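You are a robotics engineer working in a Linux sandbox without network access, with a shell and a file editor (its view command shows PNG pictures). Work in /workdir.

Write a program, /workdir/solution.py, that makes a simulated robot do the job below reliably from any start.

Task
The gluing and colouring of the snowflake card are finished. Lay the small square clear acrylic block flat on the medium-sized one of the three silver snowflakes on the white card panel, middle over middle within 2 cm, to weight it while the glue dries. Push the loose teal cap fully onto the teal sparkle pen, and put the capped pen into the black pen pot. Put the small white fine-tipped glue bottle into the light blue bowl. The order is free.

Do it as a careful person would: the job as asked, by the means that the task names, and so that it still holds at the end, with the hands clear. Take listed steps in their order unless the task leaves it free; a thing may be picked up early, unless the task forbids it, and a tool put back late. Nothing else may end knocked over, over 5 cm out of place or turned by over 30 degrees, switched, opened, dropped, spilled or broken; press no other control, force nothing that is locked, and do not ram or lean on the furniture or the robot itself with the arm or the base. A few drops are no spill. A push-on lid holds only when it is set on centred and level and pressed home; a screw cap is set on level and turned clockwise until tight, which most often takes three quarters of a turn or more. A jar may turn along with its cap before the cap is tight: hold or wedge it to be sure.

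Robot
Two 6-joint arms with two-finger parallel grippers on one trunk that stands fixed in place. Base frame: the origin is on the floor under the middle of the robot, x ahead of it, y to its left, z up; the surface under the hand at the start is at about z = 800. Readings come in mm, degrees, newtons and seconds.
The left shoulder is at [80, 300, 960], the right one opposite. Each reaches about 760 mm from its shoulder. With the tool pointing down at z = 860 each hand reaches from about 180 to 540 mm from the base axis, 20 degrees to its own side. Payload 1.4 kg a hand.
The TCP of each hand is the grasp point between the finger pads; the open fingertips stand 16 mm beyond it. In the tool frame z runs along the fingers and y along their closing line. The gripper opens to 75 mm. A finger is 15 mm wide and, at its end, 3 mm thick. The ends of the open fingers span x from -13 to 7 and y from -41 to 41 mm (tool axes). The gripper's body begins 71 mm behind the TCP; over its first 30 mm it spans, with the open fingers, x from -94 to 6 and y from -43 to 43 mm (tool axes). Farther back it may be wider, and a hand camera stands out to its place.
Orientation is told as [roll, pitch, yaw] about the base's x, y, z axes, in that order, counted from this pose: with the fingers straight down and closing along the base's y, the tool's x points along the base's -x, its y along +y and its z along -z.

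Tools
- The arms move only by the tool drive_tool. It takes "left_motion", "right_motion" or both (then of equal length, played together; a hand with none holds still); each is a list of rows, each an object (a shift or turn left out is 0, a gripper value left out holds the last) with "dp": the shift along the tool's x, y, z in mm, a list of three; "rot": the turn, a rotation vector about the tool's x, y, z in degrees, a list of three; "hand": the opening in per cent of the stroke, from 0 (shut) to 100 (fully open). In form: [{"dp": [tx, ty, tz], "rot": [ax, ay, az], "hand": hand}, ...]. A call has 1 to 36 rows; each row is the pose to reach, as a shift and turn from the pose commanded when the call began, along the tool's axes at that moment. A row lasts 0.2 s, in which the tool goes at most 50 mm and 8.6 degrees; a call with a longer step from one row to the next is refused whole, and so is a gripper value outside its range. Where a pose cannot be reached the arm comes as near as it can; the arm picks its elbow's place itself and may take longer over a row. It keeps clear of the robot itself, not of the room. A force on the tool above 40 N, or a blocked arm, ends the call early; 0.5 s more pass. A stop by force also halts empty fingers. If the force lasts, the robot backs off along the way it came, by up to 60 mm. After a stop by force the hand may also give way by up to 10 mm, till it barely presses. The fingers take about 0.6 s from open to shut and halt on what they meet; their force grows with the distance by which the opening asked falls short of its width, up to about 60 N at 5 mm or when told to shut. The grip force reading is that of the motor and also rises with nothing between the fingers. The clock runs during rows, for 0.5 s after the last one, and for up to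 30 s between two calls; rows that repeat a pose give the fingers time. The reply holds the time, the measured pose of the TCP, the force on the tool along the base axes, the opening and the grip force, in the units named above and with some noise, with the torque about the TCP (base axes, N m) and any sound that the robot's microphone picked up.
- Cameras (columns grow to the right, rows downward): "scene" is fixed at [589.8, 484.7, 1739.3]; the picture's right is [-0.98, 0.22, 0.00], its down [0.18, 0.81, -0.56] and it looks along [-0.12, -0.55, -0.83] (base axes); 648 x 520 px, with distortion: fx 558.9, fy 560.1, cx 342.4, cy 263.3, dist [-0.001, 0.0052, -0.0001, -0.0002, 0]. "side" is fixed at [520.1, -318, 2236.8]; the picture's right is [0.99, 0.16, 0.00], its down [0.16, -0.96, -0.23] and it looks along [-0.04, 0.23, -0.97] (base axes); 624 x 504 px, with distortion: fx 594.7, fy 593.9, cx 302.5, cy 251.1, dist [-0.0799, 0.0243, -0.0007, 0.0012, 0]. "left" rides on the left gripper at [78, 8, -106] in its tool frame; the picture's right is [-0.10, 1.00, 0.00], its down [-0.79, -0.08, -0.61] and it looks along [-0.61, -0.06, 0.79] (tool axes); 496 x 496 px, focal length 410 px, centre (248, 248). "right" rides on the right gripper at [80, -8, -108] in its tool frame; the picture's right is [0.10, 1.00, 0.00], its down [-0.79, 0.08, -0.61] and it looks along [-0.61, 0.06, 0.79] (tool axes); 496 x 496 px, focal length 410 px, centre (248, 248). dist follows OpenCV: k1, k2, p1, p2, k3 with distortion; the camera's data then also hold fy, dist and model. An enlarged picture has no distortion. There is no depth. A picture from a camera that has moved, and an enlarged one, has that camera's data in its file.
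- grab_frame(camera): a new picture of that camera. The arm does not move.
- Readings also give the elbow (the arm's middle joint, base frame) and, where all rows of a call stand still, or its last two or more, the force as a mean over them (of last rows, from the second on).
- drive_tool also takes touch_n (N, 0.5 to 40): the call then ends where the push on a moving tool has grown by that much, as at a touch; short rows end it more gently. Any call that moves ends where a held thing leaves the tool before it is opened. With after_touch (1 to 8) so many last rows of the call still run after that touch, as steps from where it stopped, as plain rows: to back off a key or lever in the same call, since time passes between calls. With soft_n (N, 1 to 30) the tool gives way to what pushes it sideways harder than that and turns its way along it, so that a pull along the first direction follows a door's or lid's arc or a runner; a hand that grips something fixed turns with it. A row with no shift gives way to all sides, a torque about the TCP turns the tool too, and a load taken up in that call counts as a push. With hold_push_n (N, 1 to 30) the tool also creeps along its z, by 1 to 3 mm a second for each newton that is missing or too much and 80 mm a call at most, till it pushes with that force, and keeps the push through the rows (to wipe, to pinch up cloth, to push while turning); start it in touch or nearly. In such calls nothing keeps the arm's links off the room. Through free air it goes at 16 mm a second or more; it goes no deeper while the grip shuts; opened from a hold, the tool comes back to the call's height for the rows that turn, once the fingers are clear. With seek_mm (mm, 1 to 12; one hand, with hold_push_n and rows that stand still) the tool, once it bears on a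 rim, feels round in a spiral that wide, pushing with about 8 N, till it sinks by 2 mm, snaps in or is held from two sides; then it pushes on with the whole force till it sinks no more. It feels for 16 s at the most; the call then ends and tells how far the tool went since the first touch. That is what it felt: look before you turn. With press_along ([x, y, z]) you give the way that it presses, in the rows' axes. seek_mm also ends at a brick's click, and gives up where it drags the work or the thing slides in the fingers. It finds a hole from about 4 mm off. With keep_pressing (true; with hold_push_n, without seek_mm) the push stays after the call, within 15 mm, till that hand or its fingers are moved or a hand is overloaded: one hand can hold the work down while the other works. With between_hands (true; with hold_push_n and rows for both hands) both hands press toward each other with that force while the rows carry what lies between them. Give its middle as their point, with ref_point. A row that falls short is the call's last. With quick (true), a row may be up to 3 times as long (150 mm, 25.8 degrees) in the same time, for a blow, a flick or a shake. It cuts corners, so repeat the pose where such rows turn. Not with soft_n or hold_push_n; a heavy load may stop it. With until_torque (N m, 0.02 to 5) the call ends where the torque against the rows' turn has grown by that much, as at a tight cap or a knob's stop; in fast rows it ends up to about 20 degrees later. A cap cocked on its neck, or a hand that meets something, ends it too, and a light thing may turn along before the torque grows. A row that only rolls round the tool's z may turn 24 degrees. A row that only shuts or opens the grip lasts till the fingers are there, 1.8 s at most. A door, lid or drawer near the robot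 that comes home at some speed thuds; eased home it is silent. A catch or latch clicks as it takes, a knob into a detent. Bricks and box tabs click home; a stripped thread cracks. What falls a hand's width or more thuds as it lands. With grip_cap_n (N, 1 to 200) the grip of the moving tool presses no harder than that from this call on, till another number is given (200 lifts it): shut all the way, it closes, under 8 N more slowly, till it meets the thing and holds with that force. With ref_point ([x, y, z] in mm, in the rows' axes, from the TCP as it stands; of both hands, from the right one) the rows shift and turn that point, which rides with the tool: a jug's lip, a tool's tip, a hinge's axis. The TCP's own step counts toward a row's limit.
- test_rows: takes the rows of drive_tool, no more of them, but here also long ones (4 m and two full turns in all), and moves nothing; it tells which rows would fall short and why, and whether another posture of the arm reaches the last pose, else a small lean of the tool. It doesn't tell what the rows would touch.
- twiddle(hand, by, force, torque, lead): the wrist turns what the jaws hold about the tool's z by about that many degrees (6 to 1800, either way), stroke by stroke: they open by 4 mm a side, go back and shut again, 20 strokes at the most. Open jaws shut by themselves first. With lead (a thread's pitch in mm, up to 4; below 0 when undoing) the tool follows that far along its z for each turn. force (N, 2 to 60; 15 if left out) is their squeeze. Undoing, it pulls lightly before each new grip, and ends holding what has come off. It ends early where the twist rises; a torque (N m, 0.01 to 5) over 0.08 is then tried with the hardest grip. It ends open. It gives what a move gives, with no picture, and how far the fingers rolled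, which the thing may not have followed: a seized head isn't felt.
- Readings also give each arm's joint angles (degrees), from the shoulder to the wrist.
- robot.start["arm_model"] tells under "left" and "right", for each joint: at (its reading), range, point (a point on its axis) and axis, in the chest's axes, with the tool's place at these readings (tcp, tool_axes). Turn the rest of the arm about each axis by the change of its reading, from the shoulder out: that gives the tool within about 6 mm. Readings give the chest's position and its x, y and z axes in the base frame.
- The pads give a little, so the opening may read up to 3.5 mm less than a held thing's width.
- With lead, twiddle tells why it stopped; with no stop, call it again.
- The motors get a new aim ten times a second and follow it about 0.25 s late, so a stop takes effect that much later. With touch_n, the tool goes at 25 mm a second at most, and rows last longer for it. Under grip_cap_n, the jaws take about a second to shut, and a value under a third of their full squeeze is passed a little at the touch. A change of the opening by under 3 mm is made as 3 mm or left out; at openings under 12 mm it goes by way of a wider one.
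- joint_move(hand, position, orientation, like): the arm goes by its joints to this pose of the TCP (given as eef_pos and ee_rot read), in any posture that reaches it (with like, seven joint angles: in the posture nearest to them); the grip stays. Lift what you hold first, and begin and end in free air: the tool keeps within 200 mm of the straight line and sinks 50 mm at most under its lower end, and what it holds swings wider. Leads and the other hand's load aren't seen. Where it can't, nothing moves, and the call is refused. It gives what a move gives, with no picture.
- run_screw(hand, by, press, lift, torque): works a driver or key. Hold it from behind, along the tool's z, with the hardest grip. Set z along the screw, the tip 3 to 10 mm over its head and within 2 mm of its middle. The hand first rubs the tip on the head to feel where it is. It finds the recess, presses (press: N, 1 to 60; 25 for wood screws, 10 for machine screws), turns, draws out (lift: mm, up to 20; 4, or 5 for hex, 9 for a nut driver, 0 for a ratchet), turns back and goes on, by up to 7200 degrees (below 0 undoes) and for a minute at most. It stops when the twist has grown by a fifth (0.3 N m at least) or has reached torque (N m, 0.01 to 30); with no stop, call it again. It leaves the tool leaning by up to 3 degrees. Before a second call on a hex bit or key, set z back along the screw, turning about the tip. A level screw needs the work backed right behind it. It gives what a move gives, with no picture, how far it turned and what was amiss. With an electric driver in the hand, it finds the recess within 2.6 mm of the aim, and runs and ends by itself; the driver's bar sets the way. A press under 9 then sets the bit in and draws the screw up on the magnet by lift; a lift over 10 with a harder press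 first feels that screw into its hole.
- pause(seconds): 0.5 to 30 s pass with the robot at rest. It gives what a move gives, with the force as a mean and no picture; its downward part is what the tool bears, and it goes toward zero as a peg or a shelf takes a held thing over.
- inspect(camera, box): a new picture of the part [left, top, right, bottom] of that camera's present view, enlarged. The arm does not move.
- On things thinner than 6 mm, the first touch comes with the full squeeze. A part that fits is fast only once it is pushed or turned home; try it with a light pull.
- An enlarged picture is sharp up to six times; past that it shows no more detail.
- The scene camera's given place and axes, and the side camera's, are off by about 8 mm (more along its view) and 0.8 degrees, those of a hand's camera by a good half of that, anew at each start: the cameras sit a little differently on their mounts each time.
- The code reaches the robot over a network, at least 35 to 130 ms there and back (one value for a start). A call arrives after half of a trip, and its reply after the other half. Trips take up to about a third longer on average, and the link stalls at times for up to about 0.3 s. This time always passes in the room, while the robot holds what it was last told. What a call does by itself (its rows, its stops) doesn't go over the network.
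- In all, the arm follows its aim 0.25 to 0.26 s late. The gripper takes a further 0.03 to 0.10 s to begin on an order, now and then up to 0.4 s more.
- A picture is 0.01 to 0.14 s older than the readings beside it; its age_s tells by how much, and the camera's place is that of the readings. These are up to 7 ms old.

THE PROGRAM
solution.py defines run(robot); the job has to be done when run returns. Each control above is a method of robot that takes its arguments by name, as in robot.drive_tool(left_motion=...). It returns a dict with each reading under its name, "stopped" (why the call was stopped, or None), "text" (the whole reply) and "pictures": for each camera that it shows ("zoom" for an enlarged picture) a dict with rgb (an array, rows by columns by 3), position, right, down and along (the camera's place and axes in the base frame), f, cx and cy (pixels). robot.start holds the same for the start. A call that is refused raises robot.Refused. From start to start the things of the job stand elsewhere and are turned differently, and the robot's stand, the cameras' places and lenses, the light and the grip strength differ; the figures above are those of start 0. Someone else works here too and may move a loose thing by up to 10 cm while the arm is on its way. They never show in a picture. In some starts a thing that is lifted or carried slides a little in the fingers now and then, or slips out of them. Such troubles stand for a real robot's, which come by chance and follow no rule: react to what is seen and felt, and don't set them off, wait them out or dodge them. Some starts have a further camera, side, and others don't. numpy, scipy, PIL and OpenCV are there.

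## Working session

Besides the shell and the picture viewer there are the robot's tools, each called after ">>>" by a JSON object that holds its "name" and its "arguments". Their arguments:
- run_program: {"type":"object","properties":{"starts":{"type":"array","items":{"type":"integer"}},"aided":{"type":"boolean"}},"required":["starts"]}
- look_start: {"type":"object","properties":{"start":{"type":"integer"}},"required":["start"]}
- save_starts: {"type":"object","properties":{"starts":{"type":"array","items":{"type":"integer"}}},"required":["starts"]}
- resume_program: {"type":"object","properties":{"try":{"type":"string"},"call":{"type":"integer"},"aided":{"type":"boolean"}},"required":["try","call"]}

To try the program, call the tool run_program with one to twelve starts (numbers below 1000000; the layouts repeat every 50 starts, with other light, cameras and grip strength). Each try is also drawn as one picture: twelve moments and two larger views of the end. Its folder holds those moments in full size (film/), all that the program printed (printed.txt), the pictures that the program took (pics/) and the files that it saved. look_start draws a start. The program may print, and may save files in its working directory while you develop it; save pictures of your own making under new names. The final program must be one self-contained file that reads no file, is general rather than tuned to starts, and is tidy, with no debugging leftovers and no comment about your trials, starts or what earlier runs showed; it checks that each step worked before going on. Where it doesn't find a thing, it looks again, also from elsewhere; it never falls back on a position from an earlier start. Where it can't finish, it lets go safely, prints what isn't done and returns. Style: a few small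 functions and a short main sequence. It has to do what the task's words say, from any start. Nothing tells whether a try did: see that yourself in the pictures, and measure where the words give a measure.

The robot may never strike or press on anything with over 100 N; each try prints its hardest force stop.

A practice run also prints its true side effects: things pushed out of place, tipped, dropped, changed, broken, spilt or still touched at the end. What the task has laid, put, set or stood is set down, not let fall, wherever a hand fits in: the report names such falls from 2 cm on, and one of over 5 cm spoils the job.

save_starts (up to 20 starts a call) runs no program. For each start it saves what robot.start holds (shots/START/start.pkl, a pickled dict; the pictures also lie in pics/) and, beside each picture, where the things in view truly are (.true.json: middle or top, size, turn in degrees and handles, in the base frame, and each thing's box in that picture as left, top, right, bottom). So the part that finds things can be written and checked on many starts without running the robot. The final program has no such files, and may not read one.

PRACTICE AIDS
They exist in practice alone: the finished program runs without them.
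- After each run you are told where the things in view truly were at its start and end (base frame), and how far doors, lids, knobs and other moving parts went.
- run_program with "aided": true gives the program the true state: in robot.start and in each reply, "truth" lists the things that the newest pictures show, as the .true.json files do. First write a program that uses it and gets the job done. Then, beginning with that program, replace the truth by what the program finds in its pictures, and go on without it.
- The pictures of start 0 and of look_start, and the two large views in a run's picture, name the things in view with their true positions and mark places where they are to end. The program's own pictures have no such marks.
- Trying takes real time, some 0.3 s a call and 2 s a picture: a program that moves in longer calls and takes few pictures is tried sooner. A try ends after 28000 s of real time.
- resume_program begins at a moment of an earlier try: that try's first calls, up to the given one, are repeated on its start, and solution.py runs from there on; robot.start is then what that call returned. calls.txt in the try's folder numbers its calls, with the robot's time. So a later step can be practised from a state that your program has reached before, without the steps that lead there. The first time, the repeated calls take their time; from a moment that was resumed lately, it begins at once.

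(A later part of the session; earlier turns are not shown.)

>>> {"name": "run_program", "arguments": {"starts": [40,41,42,43,44,45,46,47,48,49]}}

```text
start 40: the program ran to its end; ended at 430 s after 286 calls; force stops 0; side effects: none; picture: runs/086_start40/film.png
truly, at the start (base frame, mm): small acrylic block middle [535.0, 17.0, 805.0], turned -95.0 degrees; medium silver snowflake middle [677.0, 53.0, 804.0], turned -88.0 degrees; teal sparkle pen middle [445.0, 149.0, 806.0], turned -90.0 degrees; pen pot middle [504.0, 355.0, 849.0], turned -105.0 degrees; fine-tip glue bottle middle [525.0, -70.0, 812.0], turned -90.0 degrees; blue sorting bowl middle [382.0, -110.0, 821.0], turned 54.0 degrees; pen middle [477.0, 347.0, 875.0], turned 15.0 degrees; pencil middle [481.0, 377.0, 889.0], turned -43.0 degrees; pen middle [496.0, 328.0, 875.0], turned 77.0 degrees; marker pen middle [510.0, 370.0, 871.0], turned 1.0 degrees; pencil middle [527.0, 332.0, 889.0], turned 136.0 degrees; silver sparkle pen middle [614.0, -318.0, 806.0], turned 95.0 degrees; pen middle [531.0, 361.0, 875.0], turned -169.0 degrees; teal pen cap middle [510.0, 180.0, 820.0], turned -90.0 degrees; silver pen cap middle [619.0, -374.0, 806.0], turned 95.0 degrees; gold sparkle pen middle [651.0, -322.0, 806.0], turned 98.0 degrees
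truly, at the end (base frame, mm): small acrylic block middle [679.0, 51.0, 809.0], turned -22.0 degrees; medium silver snowflake middle [677.0, 52.0, 804.0], turned -88.0 degrees; teal sparkle pen middle [505.0, 349.0, 873.0], turned 14.0 degrees; pen pot middle [504.0, 355.0, 849.0], turned -105.0 degrees; fine-tip glue bottle middle [386.0, -110.0, 828.0], turned -91.0 degrees; blue sorting bowl middle [382.0, -110.0, 821.0], turned 54.0 degrees; teal pen cap middle [505.0, 349.0, 929.0], turned -31.0 degrees; pencil middle [481.0, 377.0, 889.0], turned -43.0 degrees; pen middle [477.0, 347.0, 875.0], turned 15.0 degrees; pen middle [496.0, 328.0, 875.0], turned 77.0 degrees; pencil middle [527.0, 332.0, 889.0], turned 136.0 degrees; marker pen middle [510.0, 370.0, 871.0], turned 1.0 degrees; pen middle [531.0, 361.0, 875.0], turned -169.0 degrees; glue nozzle middle [423.0, -111.0, 840.0], turned -91.0 degrees; large acrylic block middle [605.0, 325.0, 806.0], turned -82.0 degrees; silver sparkle pen middle [614.0, -318.0, 806.0], turned 95.0 degrees
Done.

start 41: the program ran to its end; ended at 408 s after 276 calls; force stops 0; side effects: none; picture: runs/086_start41/film.png
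truly, at the start (base frame, mm): small acrylic block middle [558.0, 124.0, 805.0], turned 44.0 degrees; medium silver snowflake middle [727.0, 53.0, 804.0], turned -88.0 degrees; teal sparkle pen middle [495.0, 149.0, 806.0], turned -90.0 degrees; pen pot middle [551.0, 380.0, 849.0], turned -1.0 degrees; fine-tip glue bottle middle [575.0, -70.0, 812.0], turned -90.0 degrees; blue sorting bowl middle [544.0, -329.0, 821.0], turned 128.0 degrees; pencil middle [535.0, 352.0, 889.0], turned 61.0 degrees; marker pen middle [534.0, 383.0, 871.0], turned 105.0 degrees; pen middle [538.0, 405.0, 875.0], turned -65.0 degrees; pen middle [566.0, 355.0, 875.0], turned 119.0 degrees; pen middle [579.0, 378.0, 875.0], turned -179.0 degrees; pencil middle [567.0, 407.0, 889.0], turned -120.0 degrees; teal pen cap middle [560.0, 180.0, 820.0], turned -90.0 degrees; large acrylic block middle [655.0, 325.0, 806.0], turned -82.0 degrees; silver sparkle pen middle [664.0, -318.0, 806.0], turned 95.0 degrees; silver pen cap middle [669.0, -374.0, 806.0], turned 95.0 degrees
truly, at the end (base frame, mm): small acrylic block middle [727.0, 53.0, 809.0], turned -20.0 degrees; medium silver snowflake middle [727.0, 53.0, 804.0], turned -88.0 degrees; teal sparkle pen middle [556.0, 375.0, 873.0], turned -39.0 degrees; pen pot middle [551.0, 380.0, 849.0], turned -1.0 degrees; fine-tip glue bottle middle [545.0, -330.0, 827.0], turned -90.0 degrees; blue sorting bowl middle [544.0, -329.0, 821.0], turned 127.0 degrees; teal pen cap middle [556.0, 375.0, 929.0], turned -47.0 degrees; pencil middle [535.0, 352.0, 889.0], turned 61.0 degrees; pen middle [538.0, 405.0, 875.0], turned -65.0 degrees; marker pen middle [534.0, 383.0, 871.0], turned 105.0 degrees; pencil middle [567.0, 407.0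, 889.0], turned -120.0 degrees; pen middle [566.0, 355.0, 875.0], turned 119.0 degrees; pen middle [579.0, 378.0, 875.0], turned -179.0 degrees; glue nozzle middle [583.0, -330.0, 839.0], turned -90.0 degrees
Done.

start 42: the program ran to its end; ended at 527 s after 358 calls; force stops 0; side effects: none; picture: runs/086_start42/film.png
truly, at the start (base frame, mm): small acrylic block middle [425.0, -21.0, 805.0], turned -5.0 degrees; medium silver snowflake middle [677.0, 53.0, 804.0], turned -88.0 degrees; teal sparkle pen middle [445.0, 149.0, 806.0], turned -90.0 degrees; pen pot middle [500.0, 291.0, 849.0], turned -88.0 degrees; fine-tip glue bottle middle [525.0, -70.0, 812.0], turned -90.0 degrees; blue sorting bowl middle [376.0, -224.0, 821.0], turned 111.0 degrees; pencil middle [472.0, 306.0, 889.0], turned -26.0 degrees; pen middle [476.0, 275.0, 875.0], turned 32.0 degrees; marker pen middle [502.0, 308.0, 871.0], turned 19.0 degrees; pen middle [500.0, 263.0, 875.0], turned 94.0 degrees; pen middle [524.0, 305.0, 875.0], turned -152.0 degrees; pencil middle [528.0, 276.0, 889.0], turned 153.0 degrees; silver sparkle pen middle [614.0, -318.0, 806.0], turned 95.0 degrees; teal pen cap middle [510.0, 180.0, 820.0], turned -90.0 degrees; silver pen cap middle [619.0, -374.0, 806.0], turned 95.0 degrees; gold sparkle pen middle [651.0, -322.0, 806.0], turned 98.0 degrees
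truly, at the end (base frame, mm): small acrylic block middle [678.0, 52.0, 809.0], turned -22.0 degrees; medium silver snowflake middle [677.0, 53.0, 804.0], turned -88.0 degrees; teal sparkle pen middle [502.0, 284.0, 873.0], turned -2.0 degrees; pen pot middle [500.0, 291.0, 849.0], turned -88.0 degrees; fine-tip glue bottle middle [375.0, -225.0, 827.0], turned -22.0 degrees; blue sorting bowl middle [376.0, -224.0, 821.0], turned 111.0 degrees; pencil middle [472.0, 306.0, 889.0], turned -26.0 degrees; teal pen cap middle [502.0, 284.0, 929.0], turned -101.0 degrees; pen middle [476.0, 275.0, 875.0], turned 32.0 degrees; marker pen middle [502.0, 308.0, 871.0], turned 19.0 degrees; pen middle [500.0, 263.0, 875.0], turned 94.0 degrees; glue nozzle middle [388.0, -189.0, 839.0], turned -22.0 degrees; pencil middle [528.0, 276.0, 889.0], turned 153.0 degrees; pen middle [524.0, 305.0, 875.0], turned -152.0 degrees; large acrylic block middle [605.0, 325.0, 806.0], turned -82.0 degrees; silver sparkle pen middle [614.0, -318.0, 806.0], turned 95.0 degrees
Setback: the pen had to be moved first.
Setback: the left hand misses the block.
Done.

start 43: the program ran to its end; ended at 445 s after 294 calls; force stops 0; side effects: none; picture: runs/086_start43/film.png
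truly, at the start (base frame, mm): small acrylic block middle [525.0, 31.0, 805.0], turned -97.0 degrees; medium silver snowflake middle [677.0, -47.0, 804.0], turned -88.0 degrees; teal sparkle pen middle [445.0, 49.0, 806.0], turned -90.0 degrees; pen pot middle [424.0, 292.0, 849.0], turned 21.0 degrees; fine-tip glue bottle middle [525.0, -170.0, 812.0], turned -90.0 degrees; blue sorting bowl middle [436.0, -390.0, 821.0], turned 128.0 degrees; pen middle [403.0, 310.0, 875.0], turned -43.0 degrees; marker pen middle [408.0, 288.0, 871.0], turned 127.0 degrees; pencil middle [419.0, 260.0, 889.0], turned 83.0 degrees; pencil middle [429.0, 324.0, 889.0], turned -98.0 degrees; pen middle [447.0, 275.0, 875.0], turned 141.0 degrees; pen middle [451.0, 301.0, 875.0], turned -157.0 degrees; glue nozzle middle [565.0, -170.0, 812.0], turned -90.0 degrees; silver sparkle pen middle [614.0, -418.0, 806.0], turned 95.0 degrees; gold sparkle pen middle [651.0, -422.0, 806.0], turned 98.0 degrees; silver pen cap middle [619.0, -474.0, 806.0], turned 95.0 degrees
truly, at the end (base frame, mm): small acrylic block middle [677.0, -47.0, 809.0], turned -157.0 degrees; medium silver snowflake middle [677.0, -47.0, 804.0], turned -88.0 degrees; teal sparkle pen middle [432.0, 288.0, 873.0], turned -17.0 degrees; pen pot middle [424.0, 292.0, 849.0], turned 21.0 degrees; fine-tip glue bottle middle [443.0, -392.0, 828.0], turned -89.0 degrees; blue sorting bowl middle [436.0, -390.0, 821.0], turned 128.0 degrees; teal pen cap middle [432.0, 288.0, 929.0], turned -3.0 degrees; pen middle [403.0, 310.0, 875.0], turned -43.0 degrees; pencil middle [429.0, 324.0, 889.0], turned -98.0 degrees; pencil middle [419.0, 260.0, 889.0], turned 83.0 degrees; marker pen middle [408.0, 288.0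, 871.0], turned 128.0 degrees; pen middle [451.0, 301.0, 875.0], turned -157.0 degrees; pen middle [447.0, 275.0, 875.0], turned 141.0 degrees; glue nozzle middle [480.0, -391.0, 841.0], turned -89.0 degrees; silver sparkle pen middle [614.0, -418.0, 806.0], turned 95.0 degrees; large acrylic block middle [605.0, 225.0, 806.0], turned -82.0 degrees
Done.

start 44: the program ran to its end; ended at 442 s after 303 calls; force stops 0; side effects: none; picture: runs/086_start44/film.png
truly, at the start (base frame, mm): small acrylic block middle [558.0, 70.0, 805.0], turned 153.0 degrees; medium silver snowflake middle [727.0, 53.0, 804.0], turned -88.0 degrees; teal sparkle pen middle [495.0, 149.0, 806.0], turned -90.0 degrees; pen pot middle [495.0, 318.0, 849.0], turned -81.0 degrees; fine-tip glue bottle middle [575.0, -70.0, 812.0], turned -90.0 degrees; blue sorting bowl middle [471.0, -314.0, 821.0], turned 12.0 degrees; pencil middle [465.0, 329.0, 889.0], turned -19.0 degrees; pen middle [473.0, 299.0, 875.0], turned 39.0 degrees; marker pen middle [495.0, 335.0, 871.0], turned 25.0 degrees; pen middle [498.0, 290.0, 875.0], turned 101.0 degrees; pen middle [517.0, 335.0, 875.0], turned -145.0 degrees; pencil middle [525.0, 307.0, 889.0], turned 160.0 degrees; silver sparkle pen middle [664.0, -318.0, 806.0], turned 95.0 degrees; teal pen cap middle [560.0, 180.0, 820.0], turned -90.0 degrees; silver pen cap middle [669.0, -374.0, 806.0], turned 95.0 degrees; gold sparkle pen middle [701.0, -322.0, 806.0], turned 98.0 degrees
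truly, at the end (base frame, mm): small acrylic block middle [730.0, 49.0, 809.0], turned 159.0 degrees; medium silver snowflake middle [727.0, 53.0, 804.0], turned -88.0 degrees; teal sparkle pen middle [499.0, 311.0, 873.0], turned -1.0 degrees; pen pot middle [495.0, 318.0, 849.0], turned -81.0 degrees; fine-tip glue bottle middle [475.0, -314.0, 828.0], turned -78.0 degrees; blue sorting bowl middle [471.0, -314.0, 821.0], turned 11.0 degrees; pencil middle [465.0, 329.0, 889.0], turned -19.0 degrees; teal pen cap middle [499.0, 311.0, 929.0], turned -91.0 degrees; pen middle [473.0, 299.0, 875.0], turned 39.0 degrees; marker pen middle [495.0, 335.0, 871.0], turned 25.0 degrees; pen middle [498.0, 290.0, 875.0], turned 101.0 degrees; pencil middle [525.0, 307.0, 889.0], turned 160.0 degrees; pen middle [517.0, 335.0, 875.0], turned -145.0 degrees; glue nozzle middle [512.0, -306.0, 840.0], turned -78.0 degrees
Setback: the glue bottle is no longer where it was seen.
Done.

start 45: the program ran to its end; ended at 399 s after 285 calls; force stops 0; side effects: none; picture: runs/086_start45/film.png
truly, at the start (base frame, mm): small acrylic block middle [397.0, 67.0, 805.0], turned 107.0 degrees; medium silver snowflake middle [677.0, 53.0, 804.0], turned -88.0 degrees; teal sparkle pen middle [445.0, 149.0, 806.0], turned -90.0 degrees; pen pot middle [438.0, 315.0, 849.0], turned 37.0 degrees; fine-tip glue bottle middle [525.0, -70.0, 812.0], turned -90.0 degrees; blue sorting bowl middle [457.0, -280.0, 821.0], turned -115.0 degrees; pen middle [412.0, 327.0, 875.0], turned -27.0 degrees; marker pen middle [424.0, 307.0, 871.0], turned 144.0 degrees; pencil middle [434.0, 347.0, 889.0], turned -82.0 degrees; pencil middle [443.0, 283.0, 889.0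], turned 99.0 degrees; pen middle [461.0, 331.0, 875.0], turned -141.0 degrees; pen middle [465.0, 305.0, 875.0], turned 157.0 degrees; silver sparkle pen middle [614.0, -318.0, 806.0], turned 95.0 degrees; teal pen cap middle [510.0, 180.0, 820.0], turned -90.0 degrees; silver pen cap middle [619.0, -374.0, 806.0], turned 95.0 degrees; gold sparkle pen middle [651.0, -322.0, 806.0], turned 98.0 degrees
truly, at the end (base frame, mm): small acrylic block middle [677.0, 53.0, 809.0], turned 68.0 degrees; medium silver snowflake middle [677.0, 53.0, 804.0], turned -88.0 degrees; teal sparkle pen middle [440.0, 313.0, 873.0], turned 26.0 degrees; pen pot middle [438.0, 315.0, 849.0], turned 37.0 degrees; fine-tip glue bottle middle [460.0, -279.0, 828.0], turned -90.0 degrees; blue sorting bowl middle [457.0, -280.0, 821.0], turned -115.0 degrees; teal pen cap middle [440.0, 313.0, 929.0], turned -61.0 degrees; pencil middle [434.0, 347.0, 889.0], turned -82.0 degrees; pen middle [412.0, 327.0, 875.0], turned -27.0 degrees; pencil middle [443.0, 283.0, 889.0], turned 99.0 degrees; marker pen middle [424.0, 307.0, 871.0], turned 144.0 degrees; pen middle [461.0, 331.0, 875.0], turned -141.0 degrees; pen middle [465.0, 305.0, 875.0], turned 157.0 degrees; glue nozzle middle [498.0, -279.0, 841.0], turned -90.0 degrees; large acrylic block middle [605.0, 325.0, 806.0], turned -82.0 degrees; silver sparkle pen middle [614.0, -318.0, 806.0], turned 95.0 degrees
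Done.

start 46: the program ran to its end; ended at 424 s after 292 calls; force stops 0; side effects: none; picture: runs/086_start46/film.png
truly, at the start (base frame, mm): small acrylic block middle [386.0, 69.0, 805.0], turned -96.0 degrees; medium silver snowflake middle [677.0, 53.0, 804.0], turned -88.0 degrees; teal sparkle pen middle [445.0, 149.0, 806.0], turned -90.0 degrees; pen pot middle [473.0, 379.0, 849.0], turned 136.0 degrees; fine-tip glue bottle middle [525.0, -70.0, 812.0], turned -90.0 degrees; blue sorting bowl middle [441.0, -327.0, 821.0], turned 128.0 degrees; pencil middle [442.0, 370.0, 889.0], turned 17.0 degrees; pen middle [465.0, 352.0, 875.0], turned 72.0 degrees; pen middle [454.0, 399.0, 875.0], turned -42.0 degrees; marker pen middle [483.0, 366.0, 871.0], turned -118.0 degrees; pen middle [479.0, 407.0, 875.0], turned -104.0 degrees; pencil middle [504.0, 388.0, 889.0], turned -162.0 degrees; silver sparkle pen middle [614.0, -318.0, 806.0], turned 95.0 degrees; teal pen cap middle [510.0, 180.0, 820.0], turned -90.0 degrees; silver pen cap middle [619.0, -374.0, 806.0], turned 95.0 degrees; gold sparkle pen middle [651.0, -322.0, 806.0], turned 98.0 degrees
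truly, at the end (base frame, mm): small acrylic block middle [682.0, 52.0, 809.0], turned -22.0 degrees; medium silver snowflake middle [677.0, 53.0, 804.0], turned -88.0 degrees; teal sparkle pen middle [473.0, 377.0, 873.0], turned -27.0 degrees; pen pot middle [473.0, 379.0, 849.0], turned 136.0 degrees; fine-tip glue bottle middle [440.0, -328.0, 827.0], turned -70.0 degrees; blue sorting bowl middle [441.0, -327.0, 821.0], turned 128.0 degrees; teal pen cap middle [473.0, 377.0, 929.0], turned -63.0 degrees; pencil middle [442.0, 370.0, 889.0], turned 17.0 degrees; pen middle [454.0, 399.0, 875.0], turned -42.0 degrees; pen middle [465.0, 352.0, 875.0], turned 72.0 degrees; pen middle [479.0, 407.0, 875.0], turned -104.0 degrees; marker pen middle [484.0, 365.0, 871.0], turned -117.0 degrees; pencil middle [504.0, 388.0, 889.0], turned -162.0 degrees; glue nozzle middle [476.0, -314.0, 839.0], turned -70.0 degrees; large acrylic block middle [605.0, 325.0, 806.0], turned -82.0 degrees; silver sparkle pen middle [614.0, -318.0, 806.0], turned 95.0 degrees
Done.

start 47: the program ran to its end; ended at 472 s after 321 calls; force stops 0; side effects: none; picture: runs/086_start47/film.png
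truly, at the start (base frame, mm): small acrylic block middle [468.0, 50.0, 805.0], turned -56.0 degrees; medium silver snowflake middle [627.0, 103.0, 804.0], turned -88.0 degrees; teal sparkle pen middle [395.0, 199.0, 806.0], turned -90.0 degrees; pen pot middle [443.0, 489.0, 849.0], turned 42.0 degrees; fine-tip glue bottle middle [475.0, -20.0, 812.0], turned -90.0 degrees; blue sorting bowl middle [451.0, -236.0, 821.0], turned -80.0 degrees; teal pen cap middle [460.0, 230.0, 820.0], turned -90.0 degrees; pencil middle [450.0, 458.0, 889.0], turned 104.0 degrees; marker pen middle [429.0, 480.0, 871.0], turned 148.0 degrees; silver sparkle pen middle [564.0, -268.0, 806.0], turned 95.0 degrees; silver pen cap middle [569.0, -324.0, 806.0], turned 95.0 degrees; large acrylic block middle [555.0, 375.0, 806.0], turned -82.0 degrees; pen middle [471.0, 481.0, 875.0], turned 162.0 degrees; pen middle [416.0, 499.0, 875.0], turned -22.0 degrees; medium snowflake die middle [545.0, -425.0, 800.0], turned -90.0 degrees; gold sparkle pen middle [601.0, -272.0, 806.0], turned 98.0 degrees
truly, at the end (base frame, mm): small acrylic block middle [626.0, 101.0, 809.0], turned 160.0 degrees; medium silver snowflake middle [627.0, 103.0, 804.0], turned -88.0 degrees; teal sparkle pen middle [452.0, 488.0, 873.0], turned -5.0 degrees; pen pot middle [443.0, 489.0, 849.0], turned 42.0 degrees; fine-tip glue bottle middle [452.0, -235.0, 828.0], turned -50.0 degrees; blue sorting bowl middle [451.0, -236.0, 821.0], turned -80.0 degrees; teal pen cap middle [452.0, 488.0, 929.0], turned 23.0 degrees; pencil middle [450.0, 458.0, 889.0], turned 104.0 degrees; pen middle [416.0, 499.0, 875.0], turned -22.0 degrees; marker pen middle [429.0, 480.0, 871.0], turned 149.0 degrees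; pencil middle [436.0, 520.0, 889.0], turned -77.0 degrees; pen middle [471.0, 481.0, 875.0], turned 162.0 degrees; pen middle [465.0, 507.0, 875.0], turned -136.0 degrees; glue nozzle middle [481.0, -210.0, 840.0], turned -50.0 degrees; large acrylic block middle [555.0, 375.0, 806.0], turned -82.0 degrees; medium snowflake die middle [545.0, -425.0, 800.0], turned -90.0 degrees
Setback: the block had slid in the fingers.
Done.

start 48: the program ran to its end; ended at 450 s after 287 calls; force stops 0; side effects: none; picture: runs/086_start48/film.png
truly, at the start (base frame, mm): small acrylic block middle [452.0, 63.0, 805.0], turned -70.0 degrees; medium silver snowflake middle [727.0, 103.0, 804.0], turned -88.0 degrees; teal sparkle pen middle [495.0, 199.0, 806.0], turned -90.0 degrees; pen pot middle [446.0, 394.0, 849.0], turned 7.0 degrees; fine-tip glue bottle middle [575.0, -20.0, 812.0], turned -90.0 degrees; blue sorting bowl middle [428.0, -213.0, 821.0], turned -123.0 degrees; pencil middle [434.0, 365.0, 889.0], turned 69.0 degrees; marker pen middle [429.0, 394.0, 871.0], turned 113.0 degrees; pen middle [430.0, 417.0, 875.0], turned -57.0 degrees; pen middle [464.0, 372.0, 875.0], turned 127.0 degrees; pen middle [474.0, 396.0, 875.0], turned -171.0 degrees; pencil middle [458.0, 423.0, 889.0], turned -112.0 degrees; teal pen cap middle [560.0, 230.0, 820.0], turned -90.0 degrees; silver sparkle pen middle [664.0, -268.0, 806.0], turned 95.0 degrees; silver pen cap middle [669.0, -324.0, 806.0], turned 95.0 degrees; medium snowflake die middle [645.0, -425.0, 800.0], turned -90.0 degrees
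truly, at the end (base frame, mm): small acrylic block middle [725.0, 102.0, 809.0], turned -106.0 degrees; medium silver snowflake middle [727.0, 103.0, 804.0], turned -88.0 degrees; teal sparkle pen middle [455.0, 391.0, 873.0], turned 2.0 degrees; pen pot middle [446.0, 394.0, 849.0], turned 7.0 degrees; fine-tip glue bottle middle [429.0, -214.0, 827.0], turned -32.0 degrees; blue sorting bowl middle [428.0, -213.0, 821.0], turned -123.0 degrees; teal pen cap middle [455.0, 391.0, 929.0], turned -71.0 degrees; pencil middle [434.0, 365.0, 889.0], turned 69.0 degrees; pen middle [430.0, 417.0, 875.0], turned -57.0 degrees; marker pen middle [429.0, 394.0, 871.0], turned 113.0 degrees; pencil middle [458.0, 423.0, 889.0], turned -112.0 degrees; pen middle [464.0, 372.0, 875.0], turned 127.0 degrees; pen middle [474.0, 396.0, 875.0], turned -171.0 degrees; glue nozzle middle [448.0, -182.0, 838.0], turned -32.0 degrees
Done.

start 49: the program ran to its end; ended at 411 s after 288 calls; force stops 0; side effects: none; picture: runs/086_start49/film.png
truly, at the start (base frame, mm): small acrylic block middle [567.0, -56.0, 805.0], turned -128.0 degrees; medium silver snowflake middle [727.0, 3.0, 804.0], turned -88.0 degrees; teal sparkle pen middle [495.0, 99.0, 806.0], turned -90.0 degrees; pen pot middle [539.0, 395.0, 849.0], turned -150.0 degrees; fine-tip glue bottle middle [575.0, -120.0, 812.0], turned -90.0 degrees; blue sorting bowl middle [446.0, -327.0, 821.0], turned -177.0 degrees; pen middle [514.0, 382.0, 875.0], turned 32.0 degrees; pencil middle [539.0, 363.0, 889.0], turned 91.0 degrees; pen middle [513.0, 408.0, 875.0], turned -30.0 degrees; pen middle [563.0, 380.0, 875.0], turned 146.0 degrees; marker pen middle [554.0, 402.0, 871.0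], turned -43.0 degrees; pencil middle [538.0, 427.0, 889.0], turned -88.0 degrees; teal pen cap middle [560.0, 130.0, 820.0], turned -90.0 degrees; large acrylic block middle [655.0, 275.0, 806.0], turned -82.0 degrees; silver sparkle pen middle [664.0, -368.0, 806.0], turned 95.0 degrees; glue nozzle middle [615.0, -120.0, 812.0], turned -90.0 degrees
truly, at the end (base frame, mm): small acrylic block middle [724.0, 5.0, 809.0], turned -113.0 degrees; medium silver snowflake middle [727.0, 3.0, 804.0], turned -88.0 degrees; teal sparkle pen middle [538.0, 388.0, 873.0], turned 11.0 degrees; pen pot middle [539.0, 395.0, 849.0], turned -150.0 degrees; fine-tip glue bottle middle [446.0, -328.0, 827.0], turned -70.0 degrees; blue sorting bowl middle [446.0, -327.0, 821.0], turned -177.0 degrees; teal pen cap middle [538.0, 388.0, 929.0], turned 10.0 degrees; pen middle [514.0, 382.0, 875.0], turned 32.0 degrees; pen middle [513.0, 408.0, 875.0], turned -30.0 degrees; glue nozzle middle [482.0, -315.0, 839.0], turned -70.0 degrees; pencil middle [539.0, 363.0, 889.0], turned 91.0 degrees; pencil middle [538.0, 427.0, 889.0], turned -88.0 degrees; pen middle [563.0, 380.0, 875.0], turned 146.0 degrees; marker pen middle [554.0, 402.0, 871.0], turned -43.0 degrees
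Done.
```

View /workdir/runs/086_start47/film.png

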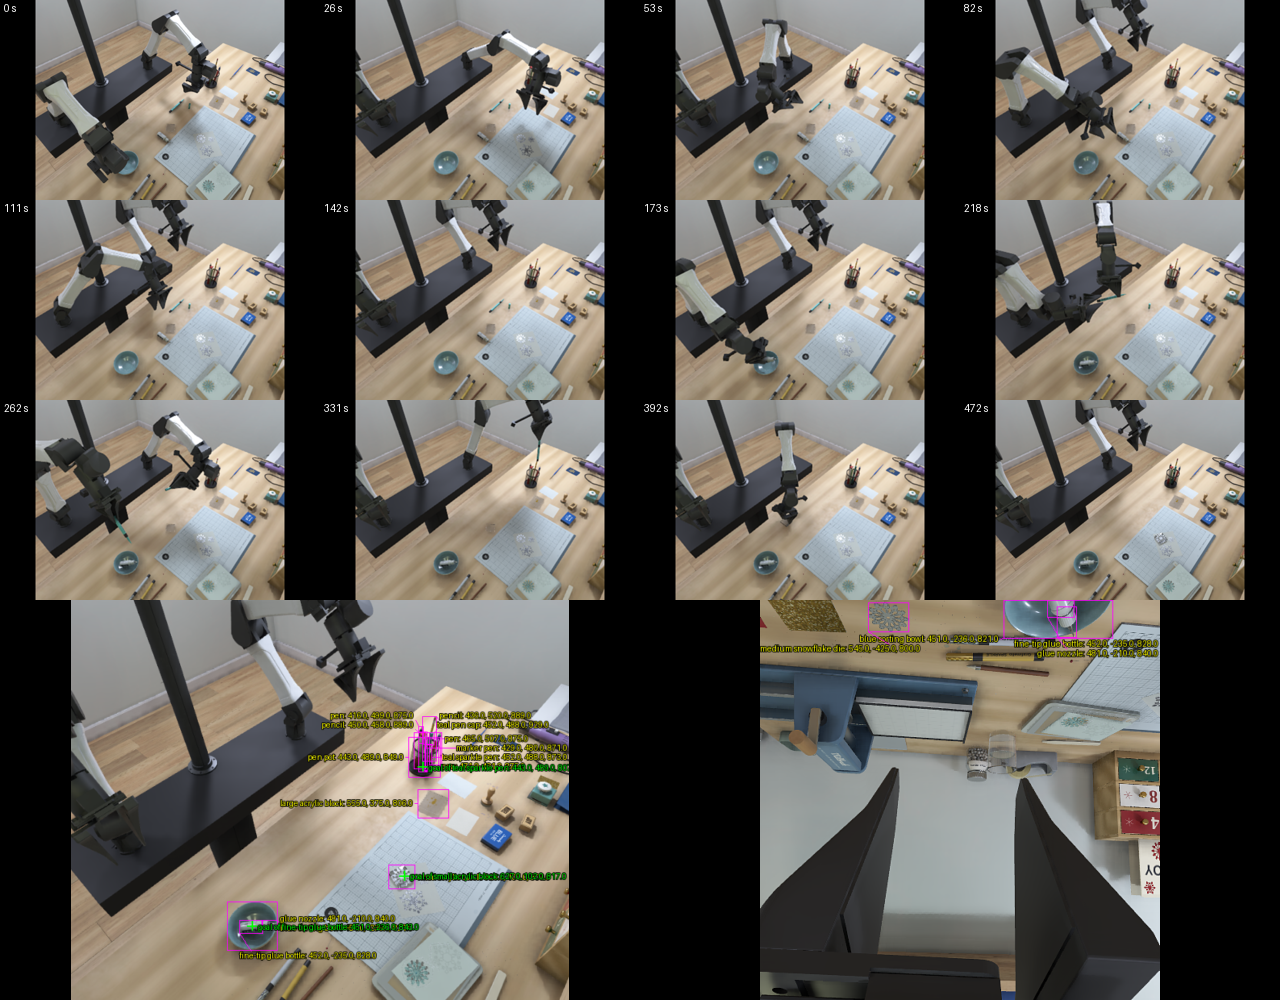

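View /workdir/runs/086_start44/film.png

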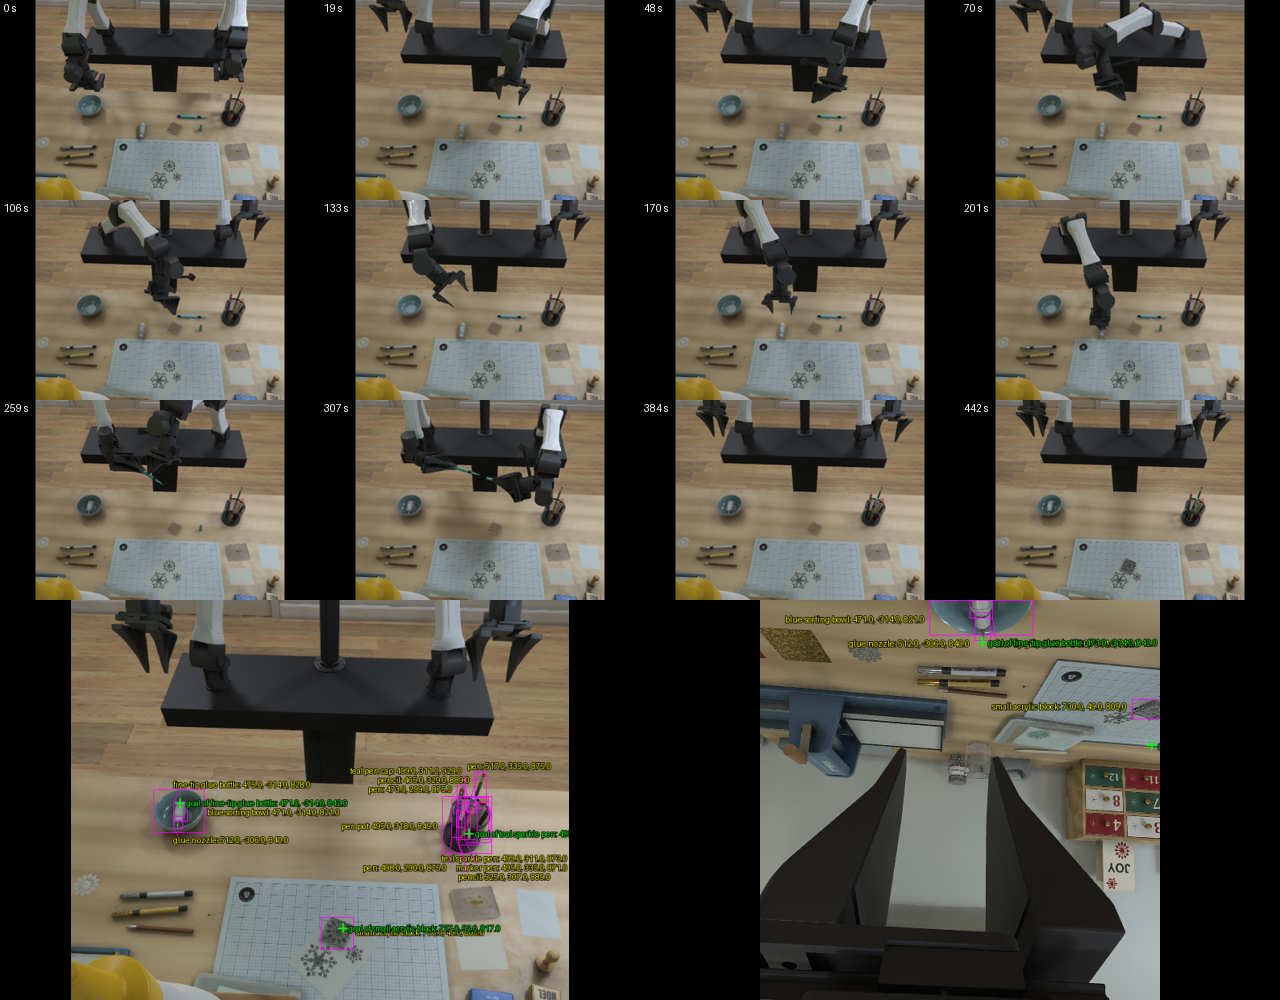

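View /workdir/runs/086_start42/film.png

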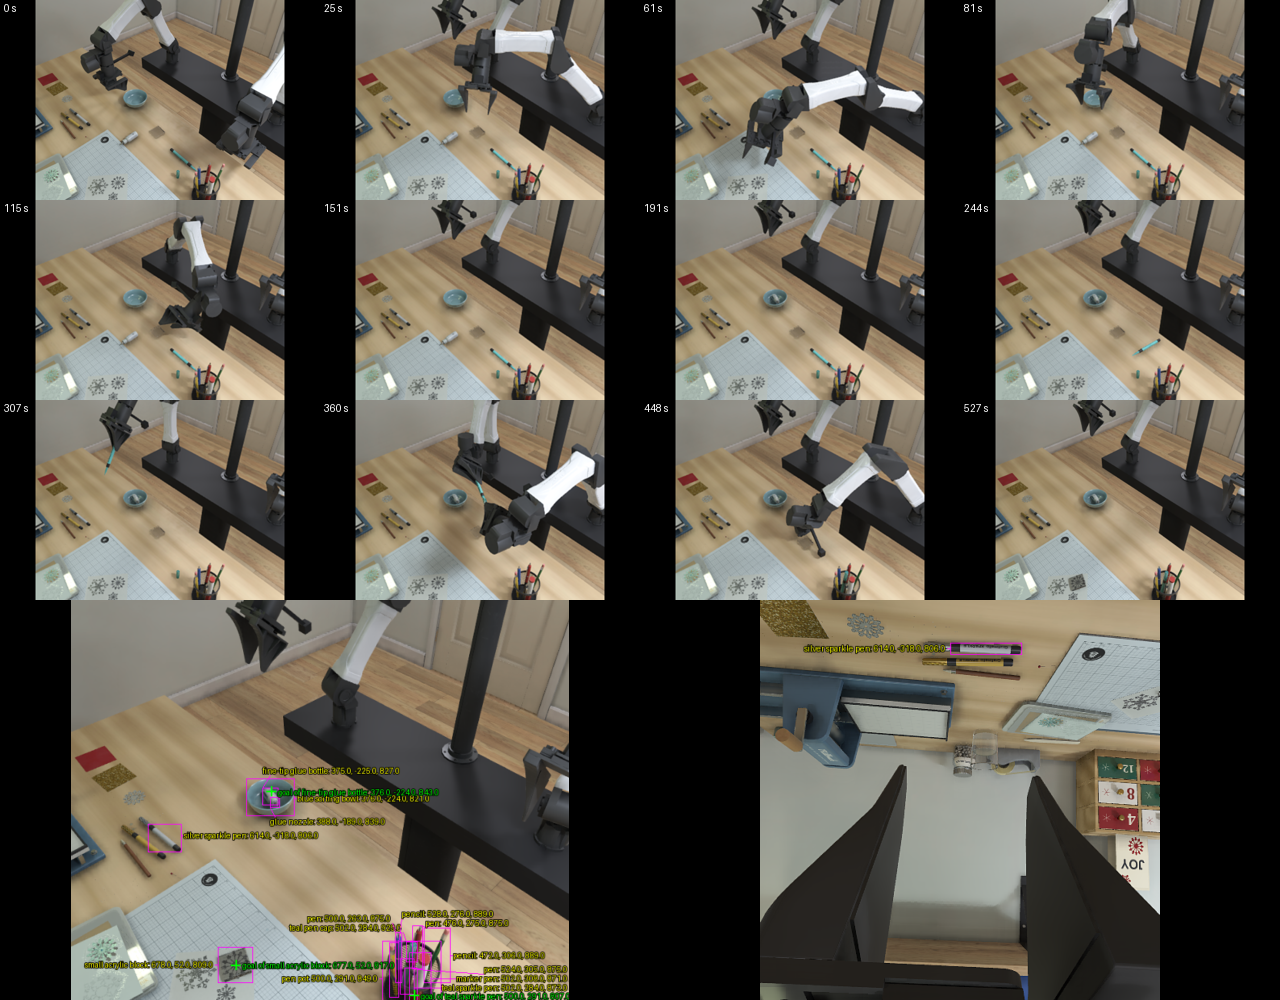

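```bash
cd /workdir && md5sum solution.py dev/final_candidate_1.py && grep -H Setback runs/085_*/printed.txt runs/086_*/printed.txt; grep -L "^Done" runs/085_*/printed.txt runs/086_*/printed.txt
```

```text
1a175c804017d61a1a1bed991623ea5b  solution.py
1a175c804017d61a1a1bed991623ea5b  dev/final_candidate_1.py
runs/085_start287/printed.txt:Setback: the cap does not snap on.
runs/085_start288/printed.txt:Setback: the pen had to be moved first.
runs/085_start301/printed.txt:Setback: the left hand misses the block.
runs/085_start306/printed.txt:Setback: the left hand misses the block.
runs/086_start42/printed.txt:Setback: the pen had to be moved first.
runs/086_start42/printed.txt:Setback: the left hand misses the block.
runs/086_start44/printed.txt:Setback: the glue bottle is no longer where it was seen.
runs/086_start47/printed.txt:Setback: the block had slid in the fingers.
```

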